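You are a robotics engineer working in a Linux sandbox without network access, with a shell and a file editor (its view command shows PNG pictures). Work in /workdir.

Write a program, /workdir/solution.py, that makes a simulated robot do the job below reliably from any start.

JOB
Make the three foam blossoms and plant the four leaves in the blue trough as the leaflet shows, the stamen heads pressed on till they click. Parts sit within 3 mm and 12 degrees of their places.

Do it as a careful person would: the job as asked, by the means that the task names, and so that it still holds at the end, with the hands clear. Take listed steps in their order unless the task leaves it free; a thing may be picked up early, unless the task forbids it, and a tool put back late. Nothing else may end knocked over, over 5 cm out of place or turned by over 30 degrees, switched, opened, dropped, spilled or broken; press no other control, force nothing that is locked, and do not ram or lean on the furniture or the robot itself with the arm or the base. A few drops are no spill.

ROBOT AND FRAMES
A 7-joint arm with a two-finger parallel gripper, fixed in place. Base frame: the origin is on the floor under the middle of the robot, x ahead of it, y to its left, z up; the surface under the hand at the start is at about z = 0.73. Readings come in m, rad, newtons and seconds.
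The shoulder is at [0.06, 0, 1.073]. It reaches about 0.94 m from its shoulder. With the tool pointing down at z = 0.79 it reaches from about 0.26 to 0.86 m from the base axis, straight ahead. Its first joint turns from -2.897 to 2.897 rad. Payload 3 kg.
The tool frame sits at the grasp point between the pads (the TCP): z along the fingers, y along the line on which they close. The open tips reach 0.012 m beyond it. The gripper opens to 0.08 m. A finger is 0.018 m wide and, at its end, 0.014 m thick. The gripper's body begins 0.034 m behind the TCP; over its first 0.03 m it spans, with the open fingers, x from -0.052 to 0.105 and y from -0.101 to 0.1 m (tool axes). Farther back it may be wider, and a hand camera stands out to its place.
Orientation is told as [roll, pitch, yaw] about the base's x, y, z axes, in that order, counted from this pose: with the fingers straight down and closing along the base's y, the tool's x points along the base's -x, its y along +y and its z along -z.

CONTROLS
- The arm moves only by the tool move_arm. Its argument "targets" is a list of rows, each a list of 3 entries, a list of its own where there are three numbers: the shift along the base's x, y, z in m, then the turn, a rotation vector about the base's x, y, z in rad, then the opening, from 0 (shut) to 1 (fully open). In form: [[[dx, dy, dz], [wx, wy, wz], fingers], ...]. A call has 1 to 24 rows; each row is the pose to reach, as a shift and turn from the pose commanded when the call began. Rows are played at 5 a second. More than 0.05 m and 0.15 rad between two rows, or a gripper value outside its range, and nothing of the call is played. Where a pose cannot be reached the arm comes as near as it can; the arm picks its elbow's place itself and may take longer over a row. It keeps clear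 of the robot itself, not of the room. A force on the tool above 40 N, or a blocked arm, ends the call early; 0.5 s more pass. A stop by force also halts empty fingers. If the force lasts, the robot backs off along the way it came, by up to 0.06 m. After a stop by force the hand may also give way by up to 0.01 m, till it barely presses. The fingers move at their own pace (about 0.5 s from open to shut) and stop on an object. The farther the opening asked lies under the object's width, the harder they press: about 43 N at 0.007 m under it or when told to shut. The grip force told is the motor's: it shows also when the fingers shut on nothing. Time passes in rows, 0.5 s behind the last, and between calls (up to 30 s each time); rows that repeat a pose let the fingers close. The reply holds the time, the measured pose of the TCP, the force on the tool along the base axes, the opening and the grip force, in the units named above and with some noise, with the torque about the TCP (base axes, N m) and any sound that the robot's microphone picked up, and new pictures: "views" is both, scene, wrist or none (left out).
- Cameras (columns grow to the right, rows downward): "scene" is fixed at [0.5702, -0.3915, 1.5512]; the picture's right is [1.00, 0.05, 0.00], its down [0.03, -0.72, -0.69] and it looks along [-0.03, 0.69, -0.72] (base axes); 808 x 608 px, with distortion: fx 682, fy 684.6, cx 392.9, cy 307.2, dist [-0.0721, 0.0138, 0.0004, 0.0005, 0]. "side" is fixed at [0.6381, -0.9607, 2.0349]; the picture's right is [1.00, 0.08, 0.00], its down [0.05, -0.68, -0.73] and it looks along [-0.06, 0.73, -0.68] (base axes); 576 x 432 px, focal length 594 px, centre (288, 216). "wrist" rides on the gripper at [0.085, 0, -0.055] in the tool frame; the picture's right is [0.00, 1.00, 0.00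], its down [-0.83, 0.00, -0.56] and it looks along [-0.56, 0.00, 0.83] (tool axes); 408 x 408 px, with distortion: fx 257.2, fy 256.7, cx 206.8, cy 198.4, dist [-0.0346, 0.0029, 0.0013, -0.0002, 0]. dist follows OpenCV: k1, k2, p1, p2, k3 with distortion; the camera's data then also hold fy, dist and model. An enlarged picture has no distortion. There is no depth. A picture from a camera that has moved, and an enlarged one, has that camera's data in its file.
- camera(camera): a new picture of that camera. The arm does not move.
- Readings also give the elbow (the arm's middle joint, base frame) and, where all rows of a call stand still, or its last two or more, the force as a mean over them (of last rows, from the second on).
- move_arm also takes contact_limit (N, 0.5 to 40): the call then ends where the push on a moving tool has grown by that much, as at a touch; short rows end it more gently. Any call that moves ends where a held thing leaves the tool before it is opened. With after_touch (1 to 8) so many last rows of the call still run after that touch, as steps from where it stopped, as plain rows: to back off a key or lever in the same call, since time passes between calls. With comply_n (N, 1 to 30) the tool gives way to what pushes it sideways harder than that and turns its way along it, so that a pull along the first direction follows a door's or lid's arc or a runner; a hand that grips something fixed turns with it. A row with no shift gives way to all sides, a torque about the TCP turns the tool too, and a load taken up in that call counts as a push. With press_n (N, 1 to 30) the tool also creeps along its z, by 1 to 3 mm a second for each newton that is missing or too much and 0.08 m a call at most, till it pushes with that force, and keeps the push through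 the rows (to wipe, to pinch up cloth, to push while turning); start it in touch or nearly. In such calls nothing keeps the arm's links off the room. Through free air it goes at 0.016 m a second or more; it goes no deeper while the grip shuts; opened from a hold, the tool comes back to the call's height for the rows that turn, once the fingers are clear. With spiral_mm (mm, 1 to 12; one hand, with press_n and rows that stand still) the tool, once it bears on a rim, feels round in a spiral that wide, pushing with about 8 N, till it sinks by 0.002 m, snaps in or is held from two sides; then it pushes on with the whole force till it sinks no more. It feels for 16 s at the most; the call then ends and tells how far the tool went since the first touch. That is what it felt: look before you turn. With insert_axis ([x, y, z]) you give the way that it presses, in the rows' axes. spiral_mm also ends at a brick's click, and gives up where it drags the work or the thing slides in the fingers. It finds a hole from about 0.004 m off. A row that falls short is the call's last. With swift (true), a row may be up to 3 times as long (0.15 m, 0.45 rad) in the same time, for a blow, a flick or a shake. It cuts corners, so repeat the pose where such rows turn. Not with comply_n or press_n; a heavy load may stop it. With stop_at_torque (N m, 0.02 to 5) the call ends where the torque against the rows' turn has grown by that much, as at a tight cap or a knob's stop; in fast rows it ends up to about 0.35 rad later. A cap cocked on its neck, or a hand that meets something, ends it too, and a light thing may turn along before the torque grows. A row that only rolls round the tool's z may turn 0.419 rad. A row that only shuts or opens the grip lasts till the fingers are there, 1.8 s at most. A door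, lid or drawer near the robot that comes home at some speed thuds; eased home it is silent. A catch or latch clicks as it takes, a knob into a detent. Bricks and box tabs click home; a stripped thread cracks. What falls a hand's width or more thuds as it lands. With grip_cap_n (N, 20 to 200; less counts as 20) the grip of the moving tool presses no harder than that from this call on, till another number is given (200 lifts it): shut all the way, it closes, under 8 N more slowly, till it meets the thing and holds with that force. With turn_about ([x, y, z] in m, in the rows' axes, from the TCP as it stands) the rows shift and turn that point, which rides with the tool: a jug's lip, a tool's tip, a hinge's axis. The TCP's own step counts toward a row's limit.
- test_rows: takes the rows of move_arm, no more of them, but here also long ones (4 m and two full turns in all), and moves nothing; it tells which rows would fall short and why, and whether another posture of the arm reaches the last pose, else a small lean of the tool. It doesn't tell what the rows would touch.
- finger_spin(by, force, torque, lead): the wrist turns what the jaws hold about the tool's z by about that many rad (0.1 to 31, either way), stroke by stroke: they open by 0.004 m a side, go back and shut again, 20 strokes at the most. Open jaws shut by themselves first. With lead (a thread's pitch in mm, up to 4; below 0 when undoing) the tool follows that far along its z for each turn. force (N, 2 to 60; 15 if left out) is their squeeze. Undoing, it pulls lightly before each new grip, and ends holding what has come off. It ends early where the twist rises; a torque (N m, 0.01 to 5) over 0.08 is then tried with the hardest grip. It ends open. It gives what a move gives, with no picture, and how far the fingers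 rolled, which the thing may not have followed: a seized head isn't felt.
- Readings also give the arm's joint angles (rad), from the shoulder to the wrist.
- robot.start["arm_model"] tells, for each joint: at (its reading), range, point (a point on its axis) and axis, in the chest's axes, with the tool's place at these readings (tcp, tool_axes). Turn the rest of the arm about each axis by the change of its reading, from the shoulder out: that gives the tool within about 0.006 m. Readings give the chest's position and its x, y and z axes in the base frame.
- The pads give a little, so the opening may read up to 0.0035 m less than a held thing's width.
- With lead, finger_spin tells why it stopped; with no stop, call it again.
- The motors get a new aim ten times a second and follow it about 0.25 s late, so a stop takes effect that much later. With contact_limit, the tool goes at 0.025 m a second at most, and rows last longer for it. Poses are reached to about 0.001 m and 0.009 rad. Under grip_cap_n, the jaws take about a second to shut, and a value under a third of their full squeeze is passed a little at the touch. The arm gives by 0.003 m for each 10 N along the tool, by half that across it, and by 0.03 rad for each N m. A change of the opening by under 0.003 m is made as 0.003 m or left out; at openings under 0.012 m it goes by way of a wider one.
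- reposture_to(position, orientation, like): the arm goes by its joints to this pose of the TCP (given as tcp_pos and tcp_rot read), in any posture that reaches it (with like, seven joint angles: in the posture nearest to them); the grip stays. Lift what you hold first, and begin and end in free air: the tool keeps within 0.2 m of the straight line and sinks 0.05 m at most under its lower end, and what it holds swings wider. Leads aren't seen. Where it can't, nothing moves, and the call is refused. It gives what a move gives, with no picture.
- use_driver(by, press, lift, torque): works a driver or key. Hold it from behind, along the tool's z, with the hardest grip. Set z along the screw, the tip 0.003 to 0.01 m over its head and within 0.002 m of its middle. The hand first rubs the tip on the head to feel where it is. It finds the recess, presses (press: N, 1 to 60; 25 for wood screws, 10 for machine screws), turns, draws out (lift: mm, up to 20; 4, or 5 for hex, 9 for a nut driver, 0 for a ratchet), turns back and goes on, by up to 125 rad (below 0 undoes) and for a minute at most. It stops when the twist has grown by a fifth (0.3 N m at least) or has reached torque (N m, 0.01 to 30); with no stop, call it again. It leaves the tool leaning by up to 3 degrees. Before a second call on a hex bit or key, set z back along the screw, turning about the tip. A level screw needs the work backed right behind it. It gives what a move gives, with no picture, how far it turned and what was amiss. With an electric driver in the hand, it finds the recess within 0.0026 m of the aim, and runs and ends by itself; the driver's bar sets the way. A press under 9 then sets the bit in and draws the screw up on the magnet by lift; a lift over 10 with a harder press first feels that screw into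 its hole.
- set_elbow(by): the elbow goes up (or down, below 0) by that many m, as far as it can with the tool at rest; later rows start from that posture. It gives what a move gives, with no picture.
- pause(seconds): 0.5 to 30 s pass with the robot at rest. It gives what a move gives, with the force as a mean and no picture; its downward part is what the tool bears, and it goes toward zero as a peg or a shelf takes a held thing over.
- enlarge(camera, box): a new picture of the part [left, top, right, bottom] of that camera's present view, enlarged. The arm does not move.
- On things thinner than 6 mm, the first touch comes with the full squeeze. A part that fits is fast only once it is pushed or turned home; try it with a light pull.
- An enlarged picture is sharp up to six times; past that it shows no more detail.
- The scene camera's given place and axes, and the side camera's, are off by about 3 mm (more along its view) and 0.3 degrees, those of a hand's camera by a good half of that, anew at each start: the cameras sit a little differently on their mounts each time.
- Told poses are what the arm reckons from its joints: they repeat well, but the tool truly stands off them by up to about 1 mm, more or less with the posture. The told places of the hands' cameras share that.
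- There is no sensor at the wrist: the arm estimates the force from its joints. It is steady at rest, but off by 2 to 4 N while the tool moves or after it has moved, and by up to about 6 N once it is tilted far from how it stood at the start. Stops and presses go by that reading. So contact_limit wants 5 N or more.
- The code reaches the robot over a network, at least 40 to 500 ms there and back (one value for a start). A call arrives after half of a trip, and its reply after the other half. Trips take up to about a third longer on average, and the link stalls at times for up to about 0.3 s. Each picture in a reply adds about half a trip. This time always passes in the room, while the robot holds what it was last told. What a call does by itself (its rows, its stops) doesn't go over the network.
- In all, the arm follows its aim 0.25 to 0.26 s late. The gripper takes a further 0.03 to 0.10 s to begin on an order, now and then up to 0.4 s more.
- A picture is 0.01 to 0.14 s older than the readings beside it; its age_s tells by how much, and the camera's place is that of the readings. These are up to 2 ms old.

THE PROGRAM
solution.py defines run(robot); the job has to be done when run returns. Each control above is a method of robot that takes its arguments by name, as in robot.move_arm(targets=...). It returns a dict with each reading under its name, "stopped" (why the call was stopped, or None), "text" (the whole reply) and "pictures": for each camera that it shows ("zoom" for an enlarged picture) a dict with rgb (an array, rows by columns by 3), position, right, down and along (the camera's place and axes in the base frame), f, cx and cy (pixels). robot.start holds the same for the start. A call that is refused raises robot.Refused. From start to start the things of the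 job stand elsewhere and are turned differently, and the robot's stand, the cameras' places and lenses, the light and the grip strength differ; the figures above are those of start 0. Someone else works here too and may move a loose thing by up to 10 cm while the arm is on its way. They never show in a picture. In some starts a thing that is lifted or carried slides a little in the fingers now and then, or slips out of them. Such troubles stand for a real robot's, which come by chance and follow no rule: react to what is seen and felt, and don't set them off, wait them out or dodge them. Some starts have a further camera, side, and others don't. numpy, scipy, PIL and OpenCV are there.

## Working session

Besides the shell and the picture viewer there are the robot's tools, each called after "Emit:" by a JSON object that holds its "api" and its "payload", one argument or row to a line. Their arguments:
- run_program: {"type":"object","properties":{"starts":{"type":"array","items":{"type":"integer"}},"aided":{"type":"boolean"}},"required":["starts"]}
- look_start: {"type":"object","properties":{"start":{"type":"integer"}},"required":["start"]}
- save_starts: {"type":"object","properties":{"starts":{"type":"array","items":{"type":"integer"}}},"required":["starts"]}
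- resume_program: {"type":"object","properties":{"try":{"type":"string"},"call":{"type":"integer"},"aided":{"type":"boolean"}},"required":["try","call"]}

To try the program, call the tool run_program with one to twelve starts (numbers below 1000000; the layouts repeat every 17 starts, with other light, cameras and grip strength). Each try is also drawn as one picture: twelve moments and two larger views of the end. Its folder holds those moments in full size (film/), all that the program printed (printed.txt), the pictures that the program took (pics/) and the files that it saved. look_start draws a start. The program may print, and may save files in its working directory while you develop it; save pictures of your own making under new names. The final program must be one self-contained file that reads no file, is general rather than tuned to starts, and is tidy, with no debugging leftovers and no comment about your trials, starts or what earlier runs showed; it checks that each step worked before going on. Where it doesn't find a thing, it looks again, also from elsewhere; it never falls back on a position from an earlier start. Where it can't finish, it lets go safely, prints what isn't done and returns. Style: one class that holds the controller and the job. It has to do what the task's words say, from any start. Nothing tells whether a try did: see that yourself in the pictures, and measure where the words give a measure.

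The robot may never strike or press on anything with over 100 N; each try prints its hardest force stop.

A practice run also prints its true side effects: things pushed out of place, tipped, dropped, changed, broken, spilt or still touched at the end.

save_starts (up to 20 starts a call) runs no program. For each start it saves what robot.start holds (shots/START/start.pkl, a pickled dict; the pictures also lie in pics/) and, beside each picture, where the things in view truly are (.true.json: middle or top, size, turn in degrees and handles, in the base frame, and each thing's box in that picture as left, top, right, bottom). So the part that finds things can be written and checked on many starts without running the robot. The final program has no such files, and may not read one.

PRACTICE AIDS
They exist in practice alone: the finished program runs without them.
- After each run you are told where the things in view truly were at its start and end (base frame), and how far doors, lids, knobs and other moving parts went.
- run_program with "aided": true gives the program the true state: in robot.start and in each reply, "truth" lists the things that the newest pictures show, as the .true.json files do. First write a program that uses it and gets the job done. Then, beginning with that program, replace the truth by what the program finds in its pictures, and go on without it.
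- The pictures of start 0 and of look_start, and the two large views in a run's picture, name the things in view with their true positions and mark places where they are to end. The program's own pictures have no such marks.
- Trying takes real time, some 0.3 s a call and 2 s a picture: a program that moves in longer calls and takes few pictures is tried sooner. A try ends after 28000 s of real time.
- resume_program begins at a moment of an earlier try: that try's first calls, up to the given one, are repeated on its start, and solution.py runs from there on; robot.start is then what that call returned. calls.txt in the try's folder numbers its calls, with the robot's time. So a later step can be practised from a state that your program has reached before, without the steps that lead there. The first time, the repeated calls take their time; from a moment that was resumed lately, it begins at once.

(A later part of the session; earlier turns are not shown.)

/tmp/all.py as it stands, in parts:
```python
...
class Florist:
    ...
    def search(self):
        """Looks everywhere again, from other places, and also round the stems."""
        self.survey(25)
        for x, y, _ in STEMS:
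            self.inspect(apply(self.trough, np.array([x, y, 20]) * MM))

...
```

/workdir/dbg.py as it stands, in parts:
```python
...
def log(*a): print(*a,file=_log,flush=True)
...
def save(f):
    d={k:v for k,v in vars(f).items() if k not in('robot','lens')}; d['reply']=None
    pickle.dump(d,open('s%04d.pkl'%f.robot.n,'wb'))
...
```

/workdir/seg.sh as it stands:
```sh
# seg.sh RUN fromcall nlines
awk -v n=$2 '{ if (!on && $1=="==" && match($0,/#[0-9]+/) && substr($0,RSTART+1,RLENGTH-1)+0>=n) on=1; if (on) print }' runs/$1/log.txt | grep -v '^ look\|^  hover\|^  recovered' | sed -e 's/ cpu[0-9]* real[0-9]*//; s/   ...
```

```bash
cd /workdir && cat src/i_search.py src/a_geom.py
```

```text
# ---------------------------------------------------------------- finding parts, however they lie

COLOURS = dict(calyx="green", leaf="green", large="white", medium="yellow", head="yellow", small="orange")
SOCKETS = cKDTree(np.array(HOLES + RACK_HOLES) * MM)
SYMMETRY = dict(calyx=72, large=72, medium=72, small=72, leaf=360, head=1)


def make_part(kind, T, sure, merit=0.0):
    return Record(kind=kind, pose=T, sure=sure, merit=merit)


def part_points(part, T=None):
    return apply(part.pose if T is None else T, MODELS[part.kind].hull)


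def middle_of(part):
    return apply(part.pose, MODELS[part.kind].middle)


def grain_at(view, point):
    """The width of a pixel at the point."""
    return np.linalg.norm(point - view.eye[:3, 3]) / view.focal[0]


def opened(mask, radius):
    return cv2.morphologyEx(mask.astype(np.uint8), cv2.MORPH_OPEN, disc(radius)) > 0


def grown(mask, radius):
    return cv2.dilate(mask.astype(np.uint8), disc(radius)) > 0


def colour_patches(view, mask, grain):
    """Where the mask clearly has the colour of one or another kind of part."""
    red, blue = tints(view).transpose(2, 0, 1)
    green, pale = (red < -0.12) & (blue < -0.2), blue > -0.58
    patches = dict(green=(green, 1), white=(~green & (blue > -0.7) & (view.rgb[..., 1] > 90), 7),
                   yellow=(~green & ~pale & (red < 0.35), 2.5), orange=(~pale & (red >= 0.33), 3.5))
    return {colour: opened(mask & patch, radius * MM / grain) for colour, (patch, radius) in patches.items()}


def all_orientations(kind):
    count = 110
    height, round_about = 1 - 2 * np.arange(count) / (count - 0.99), 2.39996 * np.arange(count)
    tips = np.column_stack([np.cos(round_about), np.sin(round_about), 0 * height]) * np.arccos(height)[:, None]
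    spins = np.linspace(0, SYMMETRY[kind], SYMMETRY[kind] // 20 + 1, endpoint=False)
    return (np.array([turn(tip) for tip in tips])[:, None] @ np.array([spin(a) for a in spins])).reshape(-1, 4, 4)


def settle(model, poses, shadows, scale):
    """One step that draws each pose into the shadows' room and out to their outlines, and its cost before that."""
    points, every = carried(poses, model.hull), np.arange(len(poses))[:, None]
    spots, pulls, weights = [], [], []
    for view, way_in, outline, grain in ((each.view, each.way_in, each.outline, each.grain) for each in shadows):
        uv = pixels(view, points).astype(np.float32)
        nearest = (np.sum(uv ** 2, 2)[:, None] - 2 * outline @ uv.transpose(0, 2, 1)).argmin(2)
        way_out = outline - uv[every, nearest]
        way_out *= np.maximum(0, 1 - 1.2 * MM / (grain * np.linalg.norm(way_out, axis=2, keepdims=True) + 1e-9))
        for spot, way in ((points, sample(way_in, uv)), (points[every, nearest], way_out)):
            spots.append(spot)
            pulls.append(way @ view.eye[:3, :2].T * grain)
            weights.append(np.full(spot.shape[1], (2 if spot is points else 1) / spot.shape[1] / len(shadows)))
    gaps = np.where(SOCKETS.query(points[..., :2])[0] < 5 * MM, 1, room_gap(points))
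    spots = np.hstack(spots + [points[every, gaps.argmin(1)[:, None]]])
    pulls = np.hstack(pulls + [-gaps.min(1)[:, None, None] * UP])
    weights = np.concatenate(weights + [[0.1]])
    length, middles = np.linalg.norm(pulls, axis=2), carried(poses, model.middle[None])
    rows = np.concatenate([unit(pulls), np.cross(spots - middles, unit(pulls)) / 0.015], 2)
    trust = (rows * (weights / (1 + (length / scale) ** 2) ** 2)[..., None]).transpose(0, 2, 1)
    step = np.linalg.solve(trust @ rows + 0.015 * np.eye(6), trust @ length[..., None])[..., 0]
    moved = poses.copy()
    moved[:, :3, :3] = Rotation.from_rotvec(step[:, 3:] / 0.015).as_matrix() @ poses[:, :3, :3]
    moved[:, :3, 3] = middles[:, 0] + step[:, :3] - moved[:, :3, :3] @ model.middle
    return moved, np.minimum(length, scale) @ weights / scale


def tilt_and_twist(kind, A, B):
    """The angles between two poses of a part, leaving out turns that make no difference."""
    between = inverse(A) @ B
    twist = np.degrees(np.arctan2(between[1, 0] - between[0, 1], between[0, 0] + between[1, 1]))
    return angle(A[:3, 2], B[:3, 2]), abs(wrapped(twist, SYMMETRY[kind]))


def likely_poses(kind, poses, shadows):
    """The few different poses, reached from the given ones, that match the shadows best."""
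    for count, scale in zip(np.geomspace(len(poses), 120, 14).astype(int), np.geomspace(0.01, 0.002, 14)):
        poses, cost = settle(MODELS[kind], poses[:count], shadows, scale)
        poses, cost = poses[cost.argsort()], np.sort(cost)
    chosen = []
    for T in poses[cost < 1.4 * cost[0] + 0.08]:
        if len(chosen) < 8 and all(max(tilt_and_twist(kind, T, S)) > 15 or distance(T, S) > 0.006 for S in chosen):
            chosen.append(T)
    return chosen


def shadow(sight, blob):
    """The sight with a blob, points on its outline, and the way into the room from each pixel."""
    way_in = distance_transform_edt(~sight.room, return_distances=False, return_indices=True) - np.indices(blob.shape)
    way_in[:, [0, -1]], way_in[:, :, [0, -1]] = 0, 0
    outline = np.argwhere(blob & grown(~blob, 1))[:, ::-1].astype(np.float32)
    return Record(**vars(sight), blob=blob, outline=spread_out(outline, 50),
                  way_in=np.dstack(way_in[::-1]).astype(np.float32))


def head_sense(T, view):
    """Above nil if the head's top is the redder end, as its anthers are."""
    red = tints(view)[..., 0]
    foot, top = [sample(red, pixels(view, apply(T, [(x * MM, y * MM, z * MM) for x in (-3, 0, 3) for y in (-3, 0, 3)])))
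                 for z in (4, 21)]
    return float(np.clip(np.median(top) - np.median(foot), -0.15, 0.15))


def judged(kind, fit, shadows):
    """The fit as a part, with how much of the blobs it explains (mm squared) and whether it can be trusted."""
    covered = spilt = sense = 0.0
    for each in shadows:
        area = silhouette(each.view, MODELS[kind], fit.pose) * (each.grain / MM) ** 2 / len(shadows)
        covered, spilt = covered + area[each.blob].sum(), spilt + area[~each.room].sum()
        sense += 1.5 * head_sense(fit.pose, each.view) / len(shadows) if kind == "head" else 0
    sense += 0.05 * fit.pose[2, 2] * (kind in LAYERS)
    return make_part(kind, fit.pose, spilt < 0.25 * covered and fit.fit > 0.62,
                     (covered - 1.5 * spilt) * (0.2 + fit.fit + sense))


def blobs_of(mask, grain):
    """The mask's separate patches, without specks, the largest first."""
    mask = opened(mask, 0.8 * MM / grain)
    _, labels, stats, _ = cv2.connectedComponentsWithStats(grown(mask, 3 * MM / grain).astype(np.uint8))
    blobs = [(labels == k) & mask for k in np.argsort(-stats[1:, 4]) + 1]
    return [blob for blob in blobs if blob.sum() * (grain / MM) ** 2 > 90]


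def coloured_blobs(sight, colour):
    """The blobs not yet explained that hold this colour, less what has another."""
    foreign = np.any([patch for other, patch in sight.patches.items() if other != colour], 0) & ~sight.patches[colour]
    blobs = blobs_of(sight.left & ~grown(foreign, 1.5 * MM / sight.grain), sight.grain)
    return [blob for blob in blobs if np.sum(blob & sight.patches[colour]) * (sight.grain / MM) ** 2 > 35]


def blob_heights(colour, blob, sights):
    """Where a blob of the last sight may lie: on what is under it, or where the others show the same colour."""
    view, uv = sights[-1].view, np.argwhere(blob)[::5, ::-1]
    on_soil = support_height(at_height(view, uv.mean(0), 0.008)) == 0
    heights = np.r_[0.008 + (0 if on_soil else MAT[2, 1]), np.arange(-0.04, 0.09, 0.004)]
    shares = np.zeros(len(heights))
    for sight in sights[:-1]:
        alike = np.pad(grown(sight.left & sight.patches[colour], 2 * MM / sight.grain)[1:-1, 1:-1], 1).astype(np.float32)
        shares += [sample(alike, pixels(sight.view, at_height(view, uv, z))).mean() for z in heights]
    best = shares.argmax()
    return heights[[0, best]] if shares[best] > shares[0] + 0.15 and abs(heights[best] - heights[0]) > 0.01 else heights[:1]


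def explain(colour, blob, height, sights, random):
    """The part of that colour which best explains a blob of the last sight, and what the others show there."""
    view, uv = sights[-1].view, np.argwhere(blob)[:, ::-1]
    spots = at_height(view, uv, height)
    point, kinds = spots.mean(0), [kind for kind in COLOURS if COLOURS[kind] == colour]
    if np.any(grown(blob, 2) & sights[-1].cut) and np.abs(uv - view.centre).max(1).min() > view.size[0] / 6:
        return make_part(kinds[-1], pose(point - MODELS[kinds[-1]].middle), False)
    shadows = [shadow(sights[-1], blob)]
    for sight in sights[:-1]:
        there = np.zeros_like(blob)
        there[tuple(np.clip(pixels(sight.view, spots), 0, sight.view.size - 1).astype(int).T[::-1])] = True
        same = [other for other in coloured_blobs(sight, colour) if np.any(other & grown(there, 4 * MM / sight.grain))]
        if same:
            shadows.append(shadow(sight, np.any(same, 0)))
    parts = []
    for kind in kinds:
        poses = all_orientations(kind)
        poses = np.resize(poses, (max(600, len(poses)), 4, 4))
        aside = (random.choice(spots, len(poses)) - point) * random.random((len(poses), 1)) ** 2
        poses[:, :3, 3] = point + aside - poses[:, :3, :3] @ MODELS[kind].hull.mean(0)
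        for T in likely_poses(kind, poses, shadows):
            fit = refine(MODELS[kind], T, [each.view for each in shadows], shift=1.5 * len(shadows), tilt=8, twist=8)
            parts.append(judged(kind, fit, shadows))
    return max(parts, key=lambda part: part.merit)


def make_sight(view, known):
    """A view sorted into what is left to explain, its colours, and the room within which a part may lie."""
    grain = grain_at(view, at_height(view, view.centre, MAT[2, 1]))
    mask, blind = foreground(view, [(MODELS[part.kind], part.pose) for part in known])
    room = blind | mask | ~grown(~grown(mask, 3 * MM / grain), 3 * MM / grain)
    cut = np.pad(hand_mask(view)[1:-1, 1:-1], 1, constant_values=True)
    return Record(view=view, grain=grain, left=mask, room=room, cut=cut, patches=colour_patches(view, mask, grain))


def parts_in(views, known, random):
    """The parts, other than the known ones, that the last view shows."""
    sights, parts = [make_sight(view, known) for view in views], []
    last = sights[-1]
    for _ in range(20):
        blobs = [(colour, blob) for colour in last.patches for blob in coloured_blobs(last, colour)]
        if not blobs:
            break
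        colour, blob = max(blobs, key=lambda entry: entry[1].sum())
        part = max((explain(colour, blob, height, sights, random) for height in blob_heights(colour, blob, sights)),
                   key=lambda part: (part.sure, part.merit))
        parts.append(part)
        for sight in sights if part.sure else []:
            sight.left &= ~grown(silhouette(sight.view, MODELS[part.kind], part.pose), 2.5 * MM / sight.grain)
        if np.sum(last.left & blob) > 0.85 * blob.sum():
            last.left &= ~blob
    return parts


def merged(old, new):
    """Both lists of parts, without the doubtful ones that another part accounts for."""
    parts = []
    for part in sorted(new + old, key=lambda part: (not part.sure, -part.merit)):
        alike = [other for other in parts if COLOURS[other.kind] == COLOURS[part.kind]]
        if all(np.linalg.norm((part_points(other) - middle_of(part))[:, :2], axis=1).min() > 0.012 if not part.sure else
               np.linalg.norm(middle_of(other) - middle_of(part)) > 0.009 for other in alike):
            parts.append(part)
    return parts
"""Builds the foam blossom kit: leaves, calyxes, petal layers and stamen heads, in the leaflet's order."""
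import re
from contextlib import suppress
from types import SimpleNamespace as Record

import cv2
import numpy as np
from scipy.ndimage import distance_transform_edt
from scipy.spatial import cKDTree
from scipy.spatial.transform import Rotation

MM = 0.001
UP = np.array([0.0, 0.0, 1.0])


# ---------------------------------------------------------------- poses (4 x 4 matrices)

def unit(v):
    v = np.asarray(v, float)
    return v / np.maximum(np.linalg.norm(v, axis=-1, keepdims=True), 1e-12)


def pose(position=(0, 0, 0), axes=np.eye(3)):
    T = np.eye(4)
    T[:3, :3], T[:3, 3] = axes, position
    return T


def turn(vector):
    return pose(axes=cv2.Rodrigues(np.asarray(vector, float))[0])


def spin(degrees):
    return turn(UP * np.radians(degrees))


def shifted(T, shift):
    return pose(shift) @ T


def nudged(T, step):
    """T shifted by step[:3] and turned about its own origin by step[3:6], in the outer frame."""
    return pose(T[:3, 3] + step[:3], turn(step[3:6])[:3, :3] @ T[:3, :3])


def inverse(T):
    return np.linalg.inv(T)


def apply(T, points):
    return np.asarray(points, float) @ T[:3, :3].T + T[:3, 3]


def rotation_between(A, B):
    return Rotation.from_matrix(B[:3, :3] @ A[:3, :3].T).as_rotvec()


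def distance(A, B):
    return float(np.linalg.norm(A[:3, 3] - B[:3, 3]))


def angle(a, b):
    return float(np.degrees(np.arccos(np.clip(unit(a) @ unit(b), -1, 1))))


def heading(v):
    return float(np.degrees(np.arctan2(v[1], v[0])))


def bearing(degrees):
    return np.array([np.cos(np.radians(degrees)), np.sin(np.radians(degrees)), 0.0])


def levelled(T, height):
    """T set upright at that height."""
    return pose(np.r_[T[:2, 3], height]) @ spin(heading(T[:3, 0]))


def wrapped(degrees, period=360.0):
    return (degrees + period / 2) % period - period / 2


def frame(z, x):
    """Axes with the given z, and x as near to the given one as can be."""
    z = unit(z)
    y = unit(np.cross(z, x))
    return np.column_stack([np.cross(y, z), y, z])


# ---------------------------------------------------------------- meshes (built in mm)

def grid_faces(rows, columns, closed):
    i, j = np.meshgrid(np.arange(rows - 1), np.arange(columns - (not closed)), indexing="ij")
    a, b = (i * columns + j).ravel(), (i * columns + (j + 1) % columns).ravel()
    return np.concatenate([np.column_stack([a, b, b + columns]), np.column_stack([a, b + columns, a + columns])])


def surface(points, closed=False):
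    points = np.asarray(points, float)
    return points.reshape(-1, 3), grid_faces(*points.shape[:2], closed)


def lathe(profile, at=(0, 0), sides=20):
    """The solid of revolution of (radius, height) pairs."""
    a = np.linspace(0, 2 * np.pi, sides, endpoint=False)
    rings = [np.column_stack([at[0] + max(r, 0.01) * np.cos(a), at[1] + max(r, 0.01) * np.sin(a), z + 0 * a])
             for r, z in profile]
    return surface(rings, closed=True)


def spread_out(points, count):
    """So many of the points, as far apart as may be."""
    chosen, apart = [], np.linalg.norm(points - points.mean(0), axis=1) + 1
    for _ in range(count):
        chosen.append(points[apart.argmax()])
        apart = np.minimum(apart, np.linalg.norm(points - chosen[-1], axis=1))
    return np.array(chosen)


def mesh(pieces, spacing, crease=35):
    """Joins pieces, and lays sample points along all edges that could show as a contour."""
    starts = np.cumsum([0] + [len(v) for v, _ in pieces])
    vertices = np.concatenate([v for v, _ in pieces]) * MM
    faces = np.concatenate([f + s for (_, f), s in zip(pieces, starts)])
    corners = vertices[faces]
    normals = unit(np.cross(corners[:, 1] - corners[:, 0], corners[:, 2] - corners[:, 0]) * 1e9)
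    sides = {}
    for index, face in enumerate(faces):
        for k in range(3):
            sides.setdefault(tuple(sorted((face[k], face[k - 1]))), []).append(index)
    ends, beside = np.array(list(sides)), np.array([(f[0], f[-1]) for f in sides.values()])
    bend = np.sum(normals[beside[:, 0]] * normals[beside[:, 1]], 1)
    sharp = (beside[:, 0] == beside[:, 1]) | (bend < np.cos(np.radians(crease)))
    length = np.linalg.norm(vertices[ends[:, 1]] - vertices[ends[:, 0]], axis=1) / MM
    count = np.ceil(length / spacing).astype(int) * (length > 0.1) * (sharp | (bend < 0.99999))
    edge = np.repeat(np.arange(len(ends)), count)
    share = np.concatenate([(np.arange(n) + 0.5) / n for n in count if n])[:, None]
    first, second = vertices[ends[edge, 0]], vertices[ends[edge, 1]]
    points = first + (second - first) * share
    return Record(vertices=vertices, faces=faces, normals=normals, points=points, tangents=unit(second - first),
                  beside=beside[edge], sharp=sharp[edge], hull=spread_out(points, 120),
                  middle=(vertices.min(0) + vertices.max(0)) / 2)
```

```bash
cd /workdir && sh ev.sh 033_start20 033_start21 033_start22 033_start23 033_start24 033_start25 033_start26 033_start27 033_start28 033_start30 033_start31 033_start32 | cut -c1-900
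```

```text
033_start20 V le4#89:Hs,Hh= + le2#214:R[is not in the fi],Ss,Hh= le1#314:Rr,S?s,Ss,Hh=.... Noe#485:Rr + + ca3#584:H[is not in the fi]V, GAVE UP no cal END 6 #766 t99
033_start21 V le4#82:Ssms,Hh= le3#179:Sr,Ss,Hh= le2#304:Rr,Ss,Hh= le1#425:S[no free way],S[no free way],S[no free way],S[no free way],Ss,Hs,Hh=.... ca1#603:Hhmhmh(bad 1.1 a0.2/8),Hh= ca2#708:H[is not in the fi],H[is not in the fi]V, GAVE UP no cal END 5 #903 t12
033_start22 V le4#82:Rr,Sr,Ss,Hh= le3#243:Ssmr,Sr,Ssmr,Sr,S?s,Hh= le2#536:Ssmsms,Ssmsmsmsms,Hhmhmhmhmh= le1#766:Ss,Hh=.... Noe#867:R[is not in the fi],Rr + + +... + + +... + + +... + + +... he1#1380:Rr,Hh=2.4/4/0!P he2#1473:H?[a pose is out of],H??hm??hm??hmhm??hmh=2.6/2/0PPP(rev bad 2.6 a1.8/0) he3#1704:Hhmhmhmhmhmhm[keeps missing it],Hr,Hh[can't be made ou],Hhmhmhmhmhmhm[keeps missing it],Hr,Hh[can't be made ou],H?h=2.5/4/0!P he2#2143:VV GAVE UP no sta END 18 #2284 t
033_start23 V le4#85:Rr,Rr,Ssms,Hh= le3#252:R[can't be made ou],Sr,Ss,Hh= le2#408:Sr,Ss,Ss,Ss,Hh= le1#635:Sr,Sr,Ss,Hh=.... + + +... + + +... + + me3#1134:H[is not in the fi]V,VR??r,?Hh=.(rev bad 0.6 a0.3/12). me2#1413:V GAVE UP no med END 12 #1597 t
033_start24 V le4#84:Rr,Ss,Hh= le3#214:Rs,Hh=0.7/9/1 + le1#347:Sr,Ssmr,Ssms,Hh=.... Noe#576:Rr + + +... + + +... me1#840:Hh=2.1/1/2 me2#872:H[is not in the fi],Hh= +... + + +... + he2#1165:Rr,Hhmh=PPPT(rev bad 0.3 a1.7/0) he3#1337:Hh[can't be made ou],Hhmh=2.5/5/0PPP.1.8/10/0 he2#1482:VV GAVE UP no sta END 18 #1627 t
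033_start25 V le4#88:R[is not in the fi],Ss,Hh= le3#190:R[is not in the fi],Ssmsms,Hh= le2#323:R[is not in the fi],Ssms,Ss,Hh= le1#496:R[is not in the fi],Rr,Ss,Hh=.... ca1#664:Hhmh= ca2#709:H[is not where it ],Hh= ca3#766:H[is not where it ],H[is not where it ],H[is not where it ],H??h=... + + +... + + +... sm1#1114:H[is not where it ],Hh= sm2#1151:H[is not where it ],Hh= sm3#1187:H[is not where it ],Hh=... he1#1253:H[no free way],H[no free way],H[no free way],Hhmh=!P he2#1447:Hhmh=2.5/6/0!P he3#1529:Hh[can't be made ou],Hh[can't be made ou],Hh=3.0/1/0!P....0.5/5/5 END 19 #1700 t
033_start26 ?V le4#85:Rr,Ss,Hh= le3#203:Rr,Ss,Hh= le2#332:Ssmsmsms,Ss,Hs,Hh= le1#521:Rr,Ss,Ss,Hhmhmhmhmh=.... Noe#739:Rr ca1#778:Rh= + ca3#855:Hhmhmh=... + + la3#998:H??h=... + + +... sm1#1185:H[is not in the fi],Hh= sm2#1243:H[is not in the fi],Hh= +... he1#1337:Hhmh=PPP(rev bad 2.0 a5.6/0) he2#1458:Hh=2.4/3/0!P he3#1517:Hh[can't be made ou],Hh[can't be made ou],Hh[can't be made ou],Hhmhmh=PPP. he1#1771:V??[a pose is out of],???V??[a pose is out of],??VV GAVE UP no sta END 18 #2135 t
033_start27 V le4#83:R[is not where it ],Ss,Hh=0.6/5/5 le3#178:R[is not where it ],Rs,Rr,Ssmsmsmsmsmsm[keeps missing it],Ssmsmsmsmsmsm[keeps missing it],Sr,Ssmr,Ssmsmsmsmsmsm[keeps missing it],Ssmr,Sr,STsmr,Sr,Sr,Ss,Hh= le2#1061:Rr,Rr,Rr,Rr,Rr,Rr,Rr,Rr,R[no free way],Ss,Ss,Hh= le1#1499:Sr,Ss,Hh=0.8/5/5.1.2/4/5...0.8/5/5 + + +... + + +... + + +... sm1#2010:H[is not in the fi],Hh= + sm3#2094:H[is not in the fi],Hh=... he1#2171:Rr,Hhmhmh[can't be made ou],Hhmh=PPP. he2#2395:Hhmhmh=2.2/1/0!P he3#2483:Rr,Hh[can't be made ou],Hhmhm[can't be made ou],Hh=!P.0.7/5/5...0.8/5/7 END 19 #2723 t
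033_start28 V le4#137:Sr,Sr,S[the fingers met ],S[the fingers met ],Rr,Rr,Sr,Ssmr,Rr,S[the fingers met ],Sr,S[the fingers met ],S[the fingers met ],R[is not in the fi],Sr,Ssmr,STsmTsmTsmTsmr,STr,S[the fingers met ],Ssmsmsms GAVE UP the le END 0 #1205 t1
033_start30 V le4#81:Rr,S[no way to set  d],SsmTs,Hh= le3#275:Ssmsms,Hh= le2#389:Ssms,Ss,Hh= +.... + ca2#621:Hhmhmhmh= ca3#692:Hh=0.5/0/6...0.8/0/6 + + +... + + +... + + +... he1#1131:H[no free way],Hh=!P he2#1222:Hh=2.3/3/0!P he3#1283:Hh[can't be made ou],Hh[can't be made ou],Hh[can't be made ou],Hh[can't be made ou],Hh=!P....0.9/4/6 END 19 #1551 t
033_start31 V le4#84:Rr,Ss,Hh= le3#211:Rr,Ssms,Hh= + le1#407:Ss,Hh=.... ca1#511:Rh[is not in the fi]V,HhmhmhT(bad 0.3 a0.3/8)(bad 0.3 a0.3/8),Hh*[the trough was l],HThmhmhmh(bad 0.3 a0.6/25),Hh= ca2#868:R[is not in the fi]V,Hhmhmh(bad 26.7 a9.1/5),H[is not in the fi]V,R[is not where it ],R[is not where it ],R[is not where it ],R[is not where it ],R[is not where it ],R[is not where it ],R[is not where it ],R[is not where it ],R[is not where it ],R[is not where it ],R[is not where it ],R[is not where it ],R[is not where it ],R[is not where it ],R[is not where it ],R[is not where it ],R[is not where it ] GAVE UP the ca END 5 #1488 t1
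033_start32 ??V + le3#133:Ssms,Hh= le2#245:Ssm?r,Sr,Sr,Sr,Ssms,Hh= le1#575:Ss,Hh=.... + ca2#733:Hhmhmh(bad 4.8 a4.5/0),Hh= ca3#844:H??[is not where it ],HhT(bad 30.7 a7.2/1)(bad 30.7 a7.2/1),?V GAVE UP no cal END 6 #1124 t1
```

```bash
cd /workdir && sh seg.sh 033_start20 584 45; cat src/g_room.py | sed -n 1,75p
```

```text
== calyx of blossom 3 #584 ln9 w44.4 g0.0 F[-3.7 2.2 -3.1]
 plan 0.4s xyz[-176.3 -149.6 -40. ] yaw-1.3 tilt0.0 -> home xyz[95. 22. 31.5] yaw-72.0 tilt0.0 c0.1 G [-0.8 -0.6 15.2] th0 ln0 w33
 stop 594  4: the held thing left the tool
 !! study_held the calyx is not in the fingers | #597 ln0 w23.0 g0.0 F[-1.8 -1.4 -3.3] fit0.99 n1 d080
survey {'calyx': 0, 'leaf': 0, 'large': 3, 'medium': 3, 'head': 2, 'small': 3} clues 12
== calyx of blossom 3 #636 ln34 w23.8 g0.1 F[-4. 0.7 -1.6]
GAVE UP no calyx was found
END 6 #766 ln0 w54.0 g0.1 F[-1.5 -0.2 -3.4]


# ---------------------------------------------------------------- room and hand as boxes (built in mm)

def boxes(*rows):
    """Boxes from rows of x, y and z ranges."""
    return np.array(rows, float).reshape(-1, 3, 2) * MM


def box_gap(points, box):
    gap = -np.inf
    for k in range(3):
        gap = np.maximum(gap, np.maximum(box[k, 0] - points[..., k], points[..., k] - box[k, 1]))
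    return gap


def box_corners(box):
    return np.array(np.meshgrid(*box)).reshape(3, -1).T


def chain_points(corners, spacing):
    """Points along a line through the corners."""
    corners = np.array(corners, float)
    return np.concatenate([np.linspace(a, b, int(np.linalg.norm(b - a) / spacing) + 2)
                           for a, b in zip(corners, corners[1:])]) * MM


def top_edges(box, spacing):
    return chain_points(box_corners(box)[[1, 3, 7, 5, 1]] / MM, spacing)


def screened(eye, points, solids):
    """Whether a box stands between the eye and each point."""
    sight = points - eye
    ends = (solids + [MM, -MM] - eye[..., None, :, None]) / np.where(sight == 0, 1e-9, sight)[..., None, :, None]
    near, far = ends.min(-1).max(-1), ends.max(-1).min(-1)
    return np.any((near < far) & (far > 0) & (near < 1), -1)


# The work place, in the trough's frame.
BENCH, MAT, TROUGH, RACK, *CLOTH, WALL = ROOM = boxes(
    (-617, 1500, -248, 450, -800, -46), (-420, 380, -190, 130, -60, -40), (-147, 147, -50, 50, -60, 0),
    (186, 214, -149, 90, -60, -22), (280, 345, 215, 290, -60, -22), (345, 400, 192, 260, -60, -24),
    (295, 490, 255, 420, -60, 20), (-2000, 2000, 440, 600, -800, 1500))
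RACK_HOLES = ((200, -135), (200, -65), (200, 5), (200, 75))
PEGS = ((335, 20), (335, -50), (335, -120))
EDGES = np.concatenate([top_edges(MAT, 8), top_edges(RACK, 5)] + [top_edges(box, 15) for box in CLOTH]
                       + [chain_points([(x, y, -40), (x, y, -33)], 4) for x, y in PEGS])
# The leaflet leans back, and may stand more to the left or to the right: its frame is sheared, its middle always there.
SHEAR = np.array([[1, 0, 0, 0], [0, 1, 0.577, 0.151 - 0.577 * BENCH[2, 1]], [0, 0, 1, 0], [0, 0, 0, 1]])
LEAFLET, LEAFLET_MIDDLE = boxes((-210, 210, 0, 200, -46, 211), (-180, 150, 0, 400, -60, 215))
MODELS["leaflet"] = mesh([surface(apply(SHEAR, box_corners(LEAFLET)[:4]).reshape(2, 2, 3) / MM)], 6)
STEM_POINTS = np.concatenate([chain_points([(x + side, y - side, 0), (x - side, y + side, z + PIN_LENGTH)], 4)
                              for x, y, z in STEMS for side in (-2, 2)])
TROUGH_POINTS = np.concatenate([STEM_POINTS, top_edges(TROUGH, 5)])
# In the tool's frame: a finger (y counted from its pad), and the rest of the hand.
FINGER = boxes((-8.75, 8.75, 0, 14, -5, 12), (-10, 10, 5, 20, -14, -5), (-11, 11, 10, 26, -34, -14))
PALM = boxes((-23, 23, -102, 102, -60, -34), (-29, 29, -102, 102, -110, -60), (-52, 0, -18, 18, -86, -45),
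             (60, 108, -15, 15, -86, -47), (0, 90, -10, 10, -105, -62), (-46, 46, -100, 100, -155, -108))
HAND_CORNERS = np.concatenate([box_corners(box) for box in (*PALM, boxes((-9, 9, -54, 54, 0, 12))[0])])
POINTING_DOWN = pose(axes=np.diag([-1.0, 1.0, -1.0]))
PALM_MARGIN, ARM_MARGIN, PAD_TIP, PAD_HALF, FULL_OPENING = 5 * MM, 12 * MM, 12 * MM, 8.75 * MM, 80 * MM


def finger_boxes(opening):
    right = FINGER + np.array([0, opening / 2, 0])[:, None]
    left = right.copy()
    left[:, 1] = -right[:, 1, ::-1]
    return np.concatenate([right, left])


def room_gap(points):
    return np.min([box_gap(points, box) for box in ROOM] + [0.85 * box_gap(apply(inverse(SHEAR), points), LEAFLET_MIDDLE)], 0)
```

```bash
cd /workdir && python3 - <<'P'
import glob,re
for run in sorted(glob.glob('runs/033_*'))+sorted(glob.glob('runs/032_*')):
    try: L=open(run+'/log.txt').read().split('\n')
    except: continue
    cur=None;st=[];first=False
    for l in L:
        if l.startswith('=='): cur=l[3:8]; st=[]; first=True
        elif l.startswith(' plan'): pl=re.search(r'G .*',l)[0]
        elif 'stop' in l and 'held thing' in l: st.append(l.split()[1]+':'+l.split()[5])
        elif first and ('held moved' in l or 'study_held' in l) and cur in('calyx',):
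            first=False
            m=re.search(r' (w[\d.]+ g[\d.]+)',l); mv=re.search(r'moved(\S+)',l)
            print(run[5:],cur,st,m[1],mv[1] if mv else 'LOST',re.search(r'fit[\d.]+',l)[0],re.sub(r' +',' ',pl))
P
sed -n '590,598p' runs/033_start20/calls.txt | cut -c1-260
```

```text
033_start20 calyx ['532:5:'] w27.6 g5.3 1.0 fit0.83 G [ 0.6 1.8 15.7] th9 ln9 w33
033_start20 calyx ['564:4:'] w27.6 g4.7 1.1 fit0.82 G [ 0.1 -0. 15.7] th9 ln9 w33
033_start20 calyx ['594:4:'] w23.0 g0.0 LOST fit0.99 G [-0.8 -0.6 15.2] th0 ln0 w33
033_start21 calyx ['615:5:'] w28.0 g4.8 2.9 fit0.81 G [-0.8 -0.6 15.2] th0 ln0 w33
033_start21 calyx ['687:5:'] w28.0 g4.3 0.8 fit0.82 G [ 0.3 1. 15.2] th0 ln1 w33
033_start21 calyx ['718:5:', '720:5:'] w26.2 g0.0 LOST fit0.99 G [-0. -0. 15.7] th9 ln9 w33
033_start21 calyx ['742:5:', '744:4:'] w26.5 g0.7 LOST fit0.98 G [-0.8 0.6 15.2] th0 ln0 w33
033_start22 calyx [] w27.7 g4.3 0.8 fit0.81 G [-1.6 1.1 15.7] th9 ln8 w33
033_start22 calyx [] w27.3 g5.0 1.3 fit0.95 G [-1.6 -1.1 15.7] th9 ln9 w33
033_start22 calyx [] w27.8 g4.6 0.9 fit0.83 G [ 0.3 1. 15.2] th0 ln0 w33
033_start23 calyx ['845:5:', '846:3:'] w27.8 g4.5 0.9 fit0.88 G [ 0.3 -1. 16.7] th0 ln0 w33
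033_start23 calyx ['881:4:'] w27.4 g4.9 1.0 fit0.87 G [ 0. -0.1 15.7] th9 ln9 w33
033_start23 calyx ['922:5:'] w27.8 g4.2 0.9 fit0.88 G [-1.6 1.1 15.7] th9 ln9 w33
033_start24 calyx [] w27.5 g4.5 1.4 fit0.84 G [ 0. -0.1 15.7] th9 ln9 w33
033_start24 calyx [] w27.8 g4.4 1.3 fit0.90 G [-3. -2.2 15.6] th27 ln27 w33
033_start24 calyx [] w27.8 g5.2 1.2 fit0.81 G [ 0.3 1. 15.2] th0 ln1 w33
033_start25 calyx [] w27.9 g4.5 0.8 fit0.83 G [-1.6 1.1 15.7] th9 ln9 w33
033_start25 calyx [] w27.8 g4.9 0.8 fit0.87 G [ 0.3 1. 15.2] th0 ln1 w33
033_start25 calyx [] w27.7 g4.3 1.0 fit0.83 G [-1.7 0. 15.6] th27 ln27 w33
033_start26 calyx [] w28.8 g2.1 2.7 fit0.97 G [-4.1 2.9 14.3] th1 ln0 w33
033_start26 calyx [] w27.6 g5.4 1.2 fit0.86 G [ 0.3 1. 15.2] th0 ln0 w33
033_start26 calyx [] w27.6 g4.3 3.3 fit0.82 G [-0.8 -0.6 16.7] th0 ln0 w33
033_start27 calyx [] w26.9 g6.0 1.2 fit0.91 G [ 0.6 -1.8 17.2] th9 ln9 w33
033_start27 calyx [] w27.5 g5.4 1.1 fit0.88 G [-1.6 1.1 15.7] th9 ln9 w33
033_start27 calyx [] w26.9 g5.7 2.2 fit0.92 G [ 1. -0. 15.2] th0 ln0 w33
033_start30 calyx [] w27.5 g5.5 1.2 fit0.89 G [ 0.3 1. 15.2] th0 ln0 w33
033_start30 calyx [] w27.9 g4.3 3.2 fit0.88 G [-0.8 -0.6 15.2] th0 ln0 w33
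033_start30 calyx [] w27.9 g4.5 1.0 fit0.80 G [-0.8 0.6 15.2] th0 ln0 w33
033_start31 calyx [] w26.0 g2.5 4.7 fit0.87 G [ 2.9 -1. 14.4] th0 ln0 w31
033_start31 calyx [] w27.4 g4.9 4.5 fit0.87 G [-1.6 1.1 15.7] th9 ln9 w33
033_start31 calyx [] w28.3 g9.5 1.3 fit0.65 G [-0.8 0.6 15.2] th0 ln0 w33
033_start31 calyx [] w27.4 g5.4 3.6 fit0.78 G [ 0.9 -2.7 15.8] th18 ln18 w33
033_start31 calyx [] w27.4 g5.6 1.8 fit0.90 G [ 1. -0. 15.2] th0 ln0 w33
033_start31 calyx [] w26.2 g0.1 LOST fit0.63 G [-0.1 -0.2 -0.3] th168 ln12 w33
033_start31 calyx [] w27.6 g4.9 4.3 fit0.88 G [ 0.3 -1. 15.2] th0 ln1 w33
033_start31 calyx [] w26.7 g0.1 LOST fit0.92 G [-0.8 0.6 15.2] th0 ln27 w33
033_start32 calyx [] w26.9 g6.1 1.3 fit0.82 G [ 0.3 1. 15.2] th0 ln0 w33
033_start32 calyx [] w27.3 g5.7 4.6 fit0.82 G [-0.8 0.6 15.2] th0 ln1 w33
033_start32 calyx [] w26.9 g5.7 1.9 fit0.86 G [-0.8 0.6 15.2] th0 ln41 w33
033_start32 calyx [] w27.3 g5.1 5.6 fit0.90 G [ 1. -0. 15.2] th0 ln0 w33
032_start1 calyx ['508:5:'] w27.5 g4.9 1.8 fit0.82 G [ 1. 0. 16.7] th0 ln0 w33
032_start1 calyx [] w27.3 g5.7 1.1 fit0.82 G [ 1. 0. 15.2] th0 ln0 w33
032_start1 calyx [] w27.3 g5.7 1.3 fit0.92 G [-0.8 -0.6 15.2] th0 ln0 w33
032_start12 calyx [] w27.0 g6.1 1.0 fit0.84 G [-0.8 -0.6 15.2] th0 ln1 w33
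032_start12 calyx [] w27.0 g6.1 1.9 fit0.83 G [-0.8 -0.6 15.2] th0 ln1 w33
032_start12 calyx [] w27.0 g6.0 2.9 fit0.87 G [-0.8 -0.6 15.2] th0 ln0 w33
032_start16 calyx [] w27.4 g5.2 2.2 fit0.91 G [ 0. -0.1 15.7] th9 ln9 w33
032_start16 calyx [] w27.4 g4.9 1.5 fit0.86 G [ 0.3 -1. 15.2] th0 ln0 w33
032_start16 calyx [] w27.4 g5.0 2.0 fit0.96 G [-0.8 0.6 15.2] th0 ln0 w33
590 775.1 s move_arm
591 776.1 s move_arm
592 777.8 s move_arm
593 779.4 s move_arm
594 781.0 s move_arm
595 782.6 s move_arm
596 784.0 s move_arm
597 785.5 s move_arm
598 791.9 s move_arm
```

```bash
cd /workdir && cat b.sh && cat > t2.py <<'P'
def run(robot):
    from PIL import Image
    k=[0]
    def pic(tag):
        r=robot.enlarge(camera="wrist",box=[137,130,277,270]); k[0]+=1
        Image.fromarray(r["pictures"]["zoom"]["rgb"]).save("p%d_%s.png"%(k[0],tag))
    def say(tag,r): print(tag,'w%.1f g%.1f'%(r['grip_width']*1e3,r['finger_force']),r['stopped'],np.round(r['wrist_force'],1))
    def rows(w,n=5,dz=0,**kw): return robot.move_arm(targets=[[[0,0,dz*(i+1)/n],[0,0,0],w/80] for i in range(n)],**kw)
    say('start',robot.start); pic('a')
    r=rows(26.5,grip_cap_n=20); say('close',r); print(r['text'][:600]); pic('b')
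    say('pause',robot.pause(seconds=.5))
    r=rows(26.5,grip_cap_n=20); say('again',r); print(r['text'][:600]); pic('c')
    say('up',rows(26.5,5,.02)); pic('d')
    say('up',rows(26.5,4,.025)); pic('e')
    r=rows(54,grip_cap_n=20); say('open',r); print(r['text'][:600]); pic('f')
    r=rows(80,grip_cap_n=200); say('open',r); pic('g')
P
sh b.sh t2.py; ls runs | tail -3
```

```text
cat src/[a-y]_*.py dbg.py ${1:-t1.py} > solution.py
033_start30
033_start31
033_start32
```

Emit:
{"api": "resume_program", "payload": {
  "try": "033_start20",
  "call": 593
}}

```text
start 20: the program ran to its end; ended at 794 s after 14 calls; force stops 0; side effects: none; picture: runs/034_start20/film.png
truly, at the start (base frame, m): calyx middle [0.325, 0.45, 0.742], turned -123.0 degrees; large petal layer middle [0.148, 0.638, 0.736], turned 51.0 degrees; medium petal layer middle [0.228, 0.445, 0.743], turned -137.0 degrees; small petal layer middle [0.515, 0.521, 0.744], turned -143.0 degrees; calyx middle [0.442, 0.553, 0.742], turned 165.0 degrees; large petal layer middle [0.257, 0.612, 0.742], turned -20.0 degrees; medium petal layer middle [0.346, 0.547, 0.743], turned 48.0 degrees; small petal layer middle [0.46, 0.267, 0.744], turned -176.0 degrees; calyx middle [0.311, 0.388, 0.742], turned -47.0 degrees; large petal layer middle [0.235, 0.718, 0.736], turned 91.0 degrees; medium petal layer middle [0.408, 0.677, 0.743], turned 14.0 degrees; small petal layer middle [0.524, 0.237, 0.744], turned 131.0 degrees; leaf pick middle [0.621, 0.006, 0.735], turned 168.0 degrees; leaf pick middle [0.836, 0.295, 0.745], turned 157.0 degrees; leaf pick middle [0.686, 0.232, 0.743], turned 163.0 degrees; leaf pick middle [0.752, 0.265, 0.758], turned -45.0 degrees
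truly, at the end (base frame, m): calyx middle [0.555, 0.385, 0.83], turned -115.0 degrees; large petal layer middle [0.148, 0.638, 0.736], turned 51.0 degrees; medium petal layer middle [0.228, 0.445, 0.743], turned -137.0 degrees; small petal layer middle [0.262, 0.532, 0.744], turned -130.0 degrees; calyx middle [0.487, 0.453, 0.812], turned 170.0 degrees; large petal layer middle [0.257, 0.612, 0.742], turned -20.0 degrees; medium petal layer middle [0.346, 0.547, 0.743], turned 48.0 degrees; small petal layer middle [0.46, 0.267, 0.744], turned -177.0 degrees; calyx middle [0.307, 0.388, 0.742], turned -46.0 degrees; large petal layer middle [0.235, 0.718, 0.736], turned 91.0 degrees; medium petal layer middle [0.408, 0.677, 0.743], turned 14.0 degrees; small petal layer middle [0.524, 0.237, 0.744], turned 131.0 degrees; leaf pick middle [0.465, 0.368, 0.779], turned -150.0 degrees; leaf pick middle [0.407, 0.448, 0.779], turned 157.0 degrees; leaf pick middle [0.611, 0.236, 0.779], turned -82.0 degrees; leaf pick middle [0.539, 0.295, 0.779], turned -118.0 degrees
start w22.6 g20.1 stopped in row 5: the held thing left the tool; the commanded pose is now the measured one [ 0.2  1.5 -2.5]
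close w27.6 g5.0 None [ 0.   1.6 -2.4]
time_s: 782.6
tcp_pos: [0.3084, 0.3891, 0.7503]
tcp_rot: [0.003, 0.007, 2.953]
wrist_force: [0.0, 1.6, -2.4]
mean force: [0.07, 1.56, -2.43]
wrist_torque: [-0.2, 0.01, 0.17]
grip_width: 0.0276
finger_force: 5.0
joint angles: [0.098, 0.686, 0.742, 2.37, -1.136, 0.501, -1.152]
elbow: [0.2999, 0.0799, 1.2791]
joints allow a turn about the tool's z of: [4.887, -2.618]
chest position: [-0.0001, -0.0, 1.073]
chest axes: [[1.0, 0.0, 0.0], [0.0, 1.0, 0.0], [0.0, 0.0, 1.0]]
pause w27.6 g4.7 None [ 0.1  1.6 -2.4]
again w27.6 g4.4 None [ 0.2  1.6 -2.5]
time_s: 785.6
tcp_pos: [0.3084, 0.3891, 0.7502]
tcp_rot: [0.003, 0.007, 2.953]
wrist_force: [0.2, 1.6, -2.5]
mean force: [0.09, 1.59, -2.46]
wrist_torque: [-0.21, 0.03, 0.17]
grip_width: 0.0276
finger_force: 4.4
joint angles: [0.098, 0.686, 0.742, 2.37, -1.136, 0.501, -1.152]
elbow: [0.2999, 0.0799, 1.2791]
joints allow a turn about the tool's z of: [4.887, -2.618]
chest position: [-0.0001, -0.0, 1.073]
chest axes: [[1.0, 0.0, 0.0], [0.0, 1.0, 0.0], [0.0, 0.0, 1.0]]
up w27.6 g4.5 None [-0.8  3.  -3. ]
up w27.6 g4.5 None [-0.9  3.  -1.8]
open w53.5 g0.1 None [-0.8  2.9 -1.6]
time_s: 791.3
tcp_pos: [0.308, 0.3888, 0.7952]
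tcp_rot: [0.003, 0.007, 2.951]
wrist_force: [-0.8, 2.9, -1.6]
mean force: [-0.77, 2.99, -1.7]
wrist_torque: [-0.11, -0.15, 0.15]
grip_width: 0.0535
finger_force: 0.1
joint angles: [-0.014, 0.576, 0.883, 2.429, -0.986, 0.539, -1.257]
elbow: [0.277, 0.0611, 1.31]
joints allow a turn about the tool's z of: [4.712, -2.443]
chest position: [-0.0001, -0.0, 1.073]
chest axes: [[1.0, 0.0, 0.0], [0.0, 1.0, 0.0], [0.0, 0.0, 1.0]]
open w79.7 g0.1 None [-0.8  3.  -1.7]
```

```bash
cd /workdir && cat > t2.py <<'P'
def run(robot):
    def say(tag,r): print(tag,'w%.1f g%.1f'%(r['grip_width']*1e3,r['finger_force']),(r['stopped'] or '')[8:40],'t%.1f'%r['time_s'],end=' | ')
    def rows(ws,**kw): return robot.move_arm(targets=[[[0,0,0],[0,0,0],w/80] for w in ws],**kw)
    for name,ws,cap in [('plain',[26.5]*5,20),('one',[26.5],20),('two',[26.5]*2,20),('nocap',[26.5]*5,200),('nocap1',[26.5],200),('28',[28]*5,20),('29',[29]*5,20),('30',[30]*5,20),
                        ('steps',[36,36,33,33,30,30,27,27,27],20),('steps200',[36,36,33,33,30,30,27,27,27],200),('s2',[33,33,33,26.5,26.5,26.5],20),('s3',[30,30,30,30,26.5,26.5,26.5],20)]:
        rows([44.2]*4,grip_cap_n=cap)
        say(name,rows(ws,grip_cap_n=cap)); say('p',robot.pause(seconds=.5)); say('p',robot.pause(seconds=1.5)); print()
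P
sh b.sh t2.py
```

```text
(no output)
```

Emit:
{"api": "resume_program", "payload": {
  "try": "033_start20",
  "call": 593
}}

```text
start 20: the program ran to its end; ended at 860 s after 48 calls; force stops 0; side effects: blossom calyx is still touched; picture: runs/035_start20/film.png
truly, at the start (base frame, m): calyx middle [0.325, 0.45, 0.742], turned -123.0 degrees; large petal layer middle [0.148, 0.638, 0.736], turned 51.0 degrees; medium petal layer middle [0.228, 0.445, 0.743], turned -137.0 degrees; small petal layer middle [0.515, 0.521, 0.744], turned -143.0 degrees; calyx middle [0.442, 0.553, 0.742], turned 165.0 degrees; large petal layer middle [0.257, 0.612, 0.742], turned -20.0 degrees; medium petal layer middle [0.346, 0.547, 0.743], turned 48.0 degrees; small petal layer middle [0.46, 0.267, 0.744], turned -176.0 degrees; calyx middle [0.311, 0.388, 0.742], turned -47.0 degrees; large petal layer middle [0.235, 0.718, 0.736], turned 91.0 degrees; medium petal layer middle [0.408, 0.677, 0.743], turned 14.0 degrees; small petal layer middle [0.524, 0.237, 0.744], turned 131.0 degrees; leaf pick middle [0.621, 0.006, 0.735], turned 168.0 degrees; leaf pick middle [0.836, 0.295, 0.745], turned 157.0 degrees; leaf pick middle [0.686, 0.232, 0.743], turned 163.0 degrees; leaf pick middle [0.752, 0.265, 0.758], turned -45.0 degrees
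truly, at the end (base frame, m): calyx middle [0.555, 0.385, 0.83], turned -115.0 degrees; large petal layer middle [0.148, 0.638, 0.736], turned 51.0 degrees; medium petal layer middle [0.228, 0.445, 0.743], turned -137.0 degrees; small petal layer middle [0.262, 0.532, 0.744], turned -130.0 degrees; calyx middle [0.487, 0.453, 0.812], turned 170.0 degrees; large petal layer middle [0.257, 0.612, 0.742], turned -20.0 degrees; medium petal layer middle [0.346, 0.547, 0.743], turned 48.0 degrees; small petal layer middle [0.46, 0.267, 0.744], turned -177.0 degrees; calyx middle [0.309, 0.388, 0.742], turned -48.0 degrees; large petal layer middle [0.235, 0.718, 0.736], turned 91.0 degrees; medium petal layer middle [0.408, 0.677, 0.743], turned 14.0 degrees; small petal layer middle [0.524, 0.237, 0.744], turned 131.0 degrees; leaf pick middle [0.465, 0.368, 0.779], turned -150.0 degrees; leaf pick middle [0.407, 0.448, 0.779], turned 157.0 degrees; leaf pick middle [0.611, 0.236, 0.779], turned -83.0 degrees; leaf pick middle [0.539, 0.295, 0.779], turned -118.0 degrees
plain w25.9 g0.8 in row 4: the held thing left th t783.7 | p w27.6 g5.2  t784.8 | p w27.6 g4.9  t786.9 | 
one w26.9 g12.4  t790.1 | p w27.6 g4.7  t791.2 | p w27.6 g5.2  t793.4 | 
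two w24.0 g3.2 in row 2: the held thing left th t796.7 | p w27.6 g5.0  t797.8 | p w27.6 g4.7  t799.9 | 
nocap w25.7 g1.7 in row 3: the held thing left th t802.8 | p w27.6 g5.1  t803.9 | p w27.6 g4.7  t806.0 | 
nocap1 w22.6 g20.0 in row 1: the held thing left th t808.9 | p w27.6 g4.8  t810.0 | p w27.6 g4.9  t812.1 | 
28 w27.8 g1.2 in row 3: the held thing left th t815.6 | p w24.5 g19.2  t816.7 | p w28.1 g1.3  t818.8 | 
29 w28.8 g0.0 in row 3: the held thing left th t821.9 | p w29.5 g2.6  t823.0 | p w29.5 g2.2  t825.1 | 
30 w29.5 g2.6 in row 3: the held thing left th t828.2 | p w29.5 g2.7  t829.3 | p w29.5 g2.8  t831.4 | 
steps w27.4 g5.8  t836.2 | p w27.4 g5.2  t837.3 | p w27.4 g5.6  t839.4 | 
steps200 w23.0 g18.0 in row 9: the held thing left th t843.6 | p w25.4 g3.0  t844.7 | p w27.8 g4.0  t846.8 | 
s2 w25.7 g8.4 in row 6: the held thing left th t850.8 | p w25.7 g8.4  t851.9 | p w25.7 g9.0  t854.0 | 
s3 w29.3 g3.0 in row 2: the held thing left th t857.0 | p w29.3 g2.9  t858.1 | p w29.3 g2.3  t860.2 |
```

```bash
cd /workdir && python3 - <<'P'
import glob,re,collections
for run in sorted(glob.glob('runs/033_*'))+sorted(glob.glob('runs/032_*')):
    try: L=open(run+'/log.txt').read().split('\n')
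    except: continue
    c=collections.Counter(); n=collections.Counter(); W=collections.defaultdict(list);first=False
    for l in L:
        if l.startswith('=='): cur=l[3:7]; n[cur]+=1; first=True
        elif 'stop' in l and 'held thing' in l: c[cur]+=1
        elif first and ('held moved' in l or 'study_held' in l):
            first=False; m=re.search(r' w([\d.]+) g([\d.]+)',l); W[cur].append(m[1]+'/'+m[2])
    T=[float(l.split()[1]) for l in open(run+'/calls.txt') if l[0].isdigit()]
    print(run[5:],' '.join('%s %d/%d'%(k,c[k],n[k]) for k in n),'|',' '.join(W['larg'][:2]+W['medi'][:2]+W['smal']),'|',W['stam'][:1])
P
```

```text
033_start20 leaf 0/10 None 1/1 caly 3/4 |  | []
033_start21 leaf 0/15 caly 6/5 |  | []
033_start22 leaf 0/15 None 0/2 caly 0/3 larg 3/3 medi 2/3 smal 1/3 stam 0/12 | 46.9/2.4 46.7/3.5 39.9/2.6 38.9/3.5 31.5/4.3 31.2/4.8 31.5/4.2 | ['25.0/18.4']
033_start23 leaf 0/17 caly 4/3 larg 3/3 medi 6/6 | 48.1/1.7 46.9/3.5 38.9/3.1 39.8/2.4 | []
033_start24 leaf 0/10 None 0/1 caly 0/3 larg 11/3 medi 3/4 smal 1/3 stam 0/6 | 47.4/2.8 47.4/2.6 39.7/2.8 38.7/0.1 31.7/3.7 31.7/4.2 31.0/4.2 | ['16.3/20.4']
033_start25 leaf 0/14 caly 0/7 larg 1/3 medi 4/3 smal 0/6 stam 0/8 | 47.4/2.8 47.6/2.1 39.3/3.0 39.0/3.0 31.7/4.4 31.9/3.8 32.1/3.3 | ['16.4/18.4']
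033_start26 leaf 0/14 None 0/1 caly 0/3 larg 2/3 medi 1/3 smal 0/5 stam 0/9 | 47.2/2.5 47.6/3.0 40.0/2.5 39.6/3.3 31.2/0.1 32.4/3.9 30.8/0.0 32.4/3.4 32.4/3.5 | ['16.4/15.4']
033_start27 leaf 0/33 caly 0/3 larg 2/3 medi 3/3 smal 1/5 stam 0/8 | 47.0/2.9 46.7/3.4 39.0/3.7 38.4/3.2 30.4/0.1 31.4/4.0 31.7/3.2 30.7/0.1 31.7/3.8 | ['25.3/20.5']
033_start28 leaf 0/20 |  | []
033_start30 leaf 0/10 caly 1/3 larg 3/3 medi 1/3 smal 0/3 stam 0/8 | 47.3/2.9 46.9/2.6 39.1/3.5 39.4/3.2 32.0/3.4 31.6/4.6 31.6/4.3 | ['16.0/17.9']
033_start31 leaf 0/9 caly 1/25 |  | []
033_start32 leaf 0/11 caly 1/6 |  | []
032_start1 leaf 0/9 caly 1/3 larg 4/3 medi 3/4 smal 3/3 stam 3/14 | 47.8/2.4 47.8/2.6 39.7/2.9 39.4/3.7 32.1/3.9 31.9/3.3 30.5/4.6 | ['16.5/19.2']
032_start12 leaf 0/6 caly 3/3 larg 1/3 medi 3/3 smal 0/3 stam 2/12 | 47.5/2.7 46.7/3.3 39.5/2.6 38.8/4.1 31.9/4.5 31.9/4.0 31.5/4.0 | ['16.3/20.1']
032_start16 leaf 0/15 caly 0/3 larg 4/3 medi 2/3 smal 3/4 stam 1/14 | 47.5/2.9 47.5/2.7 40.0/2.9 39.6/3.7 32.0/3.9 32.4/3.4 32.0/3.9 32.0/3.8 | ['16.6/3.9']
```

```bash
cd /workdir && cat > t2.py <<'P'
def run(robot):
    def say(r): print('%.1f/%.1f%s'%(r['grip_width']*1e3,r['finger_force'],'*' if r['stopped'] else ''),end=' ')
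    def rows(ws,dz=0,**kw): return robot.move_arm(targets=[[[0,0,dz*(i+1)/len(ws)],[0,0,0],w/80] for i,w in enumerate(ws)],**kw)
    for name,seq in [('31',[[31]]),('35,31',[[35],[31]]),('33.5,30',[[33.5],[30]]),('32,28.5',[[32],[28.5]]),('31.5,28.5',[[35],[31.5],[28.4]]),('30.5,27.4',[[34],[30.5],[27.4]]),
                     ('ramp27',[list(np.linspace(36,27,19))]),('ramp29',[list(np.linspace(35,29,13))])]:
        print(name,end=': ')
        for rep in range(3):
            rows([44.2],grip_cap_n=20)
            for ws in seq: say(rows(ws))
            say(robot.pause(seconds=1)); print('|',end=' ')
        print()
    rows([44.2],grip_cap_n=20)
    for f in (3,6):
        try:
            r=robot.finger_spin(by=-0.1,force=f,lead=-0.5); say(r); print([l for l in r['text'].split('\n') if ':' not in l or 'spin' in l or 'roll' in l],r['stopped'],r['tcp_pos']); say(robot.pause(seconds=1))
        except robot.Refused as e: print(e)
    rows([44.2],grip_cap_n=20)
P
sh b.sh t2.py
```

```text
(no output)
```

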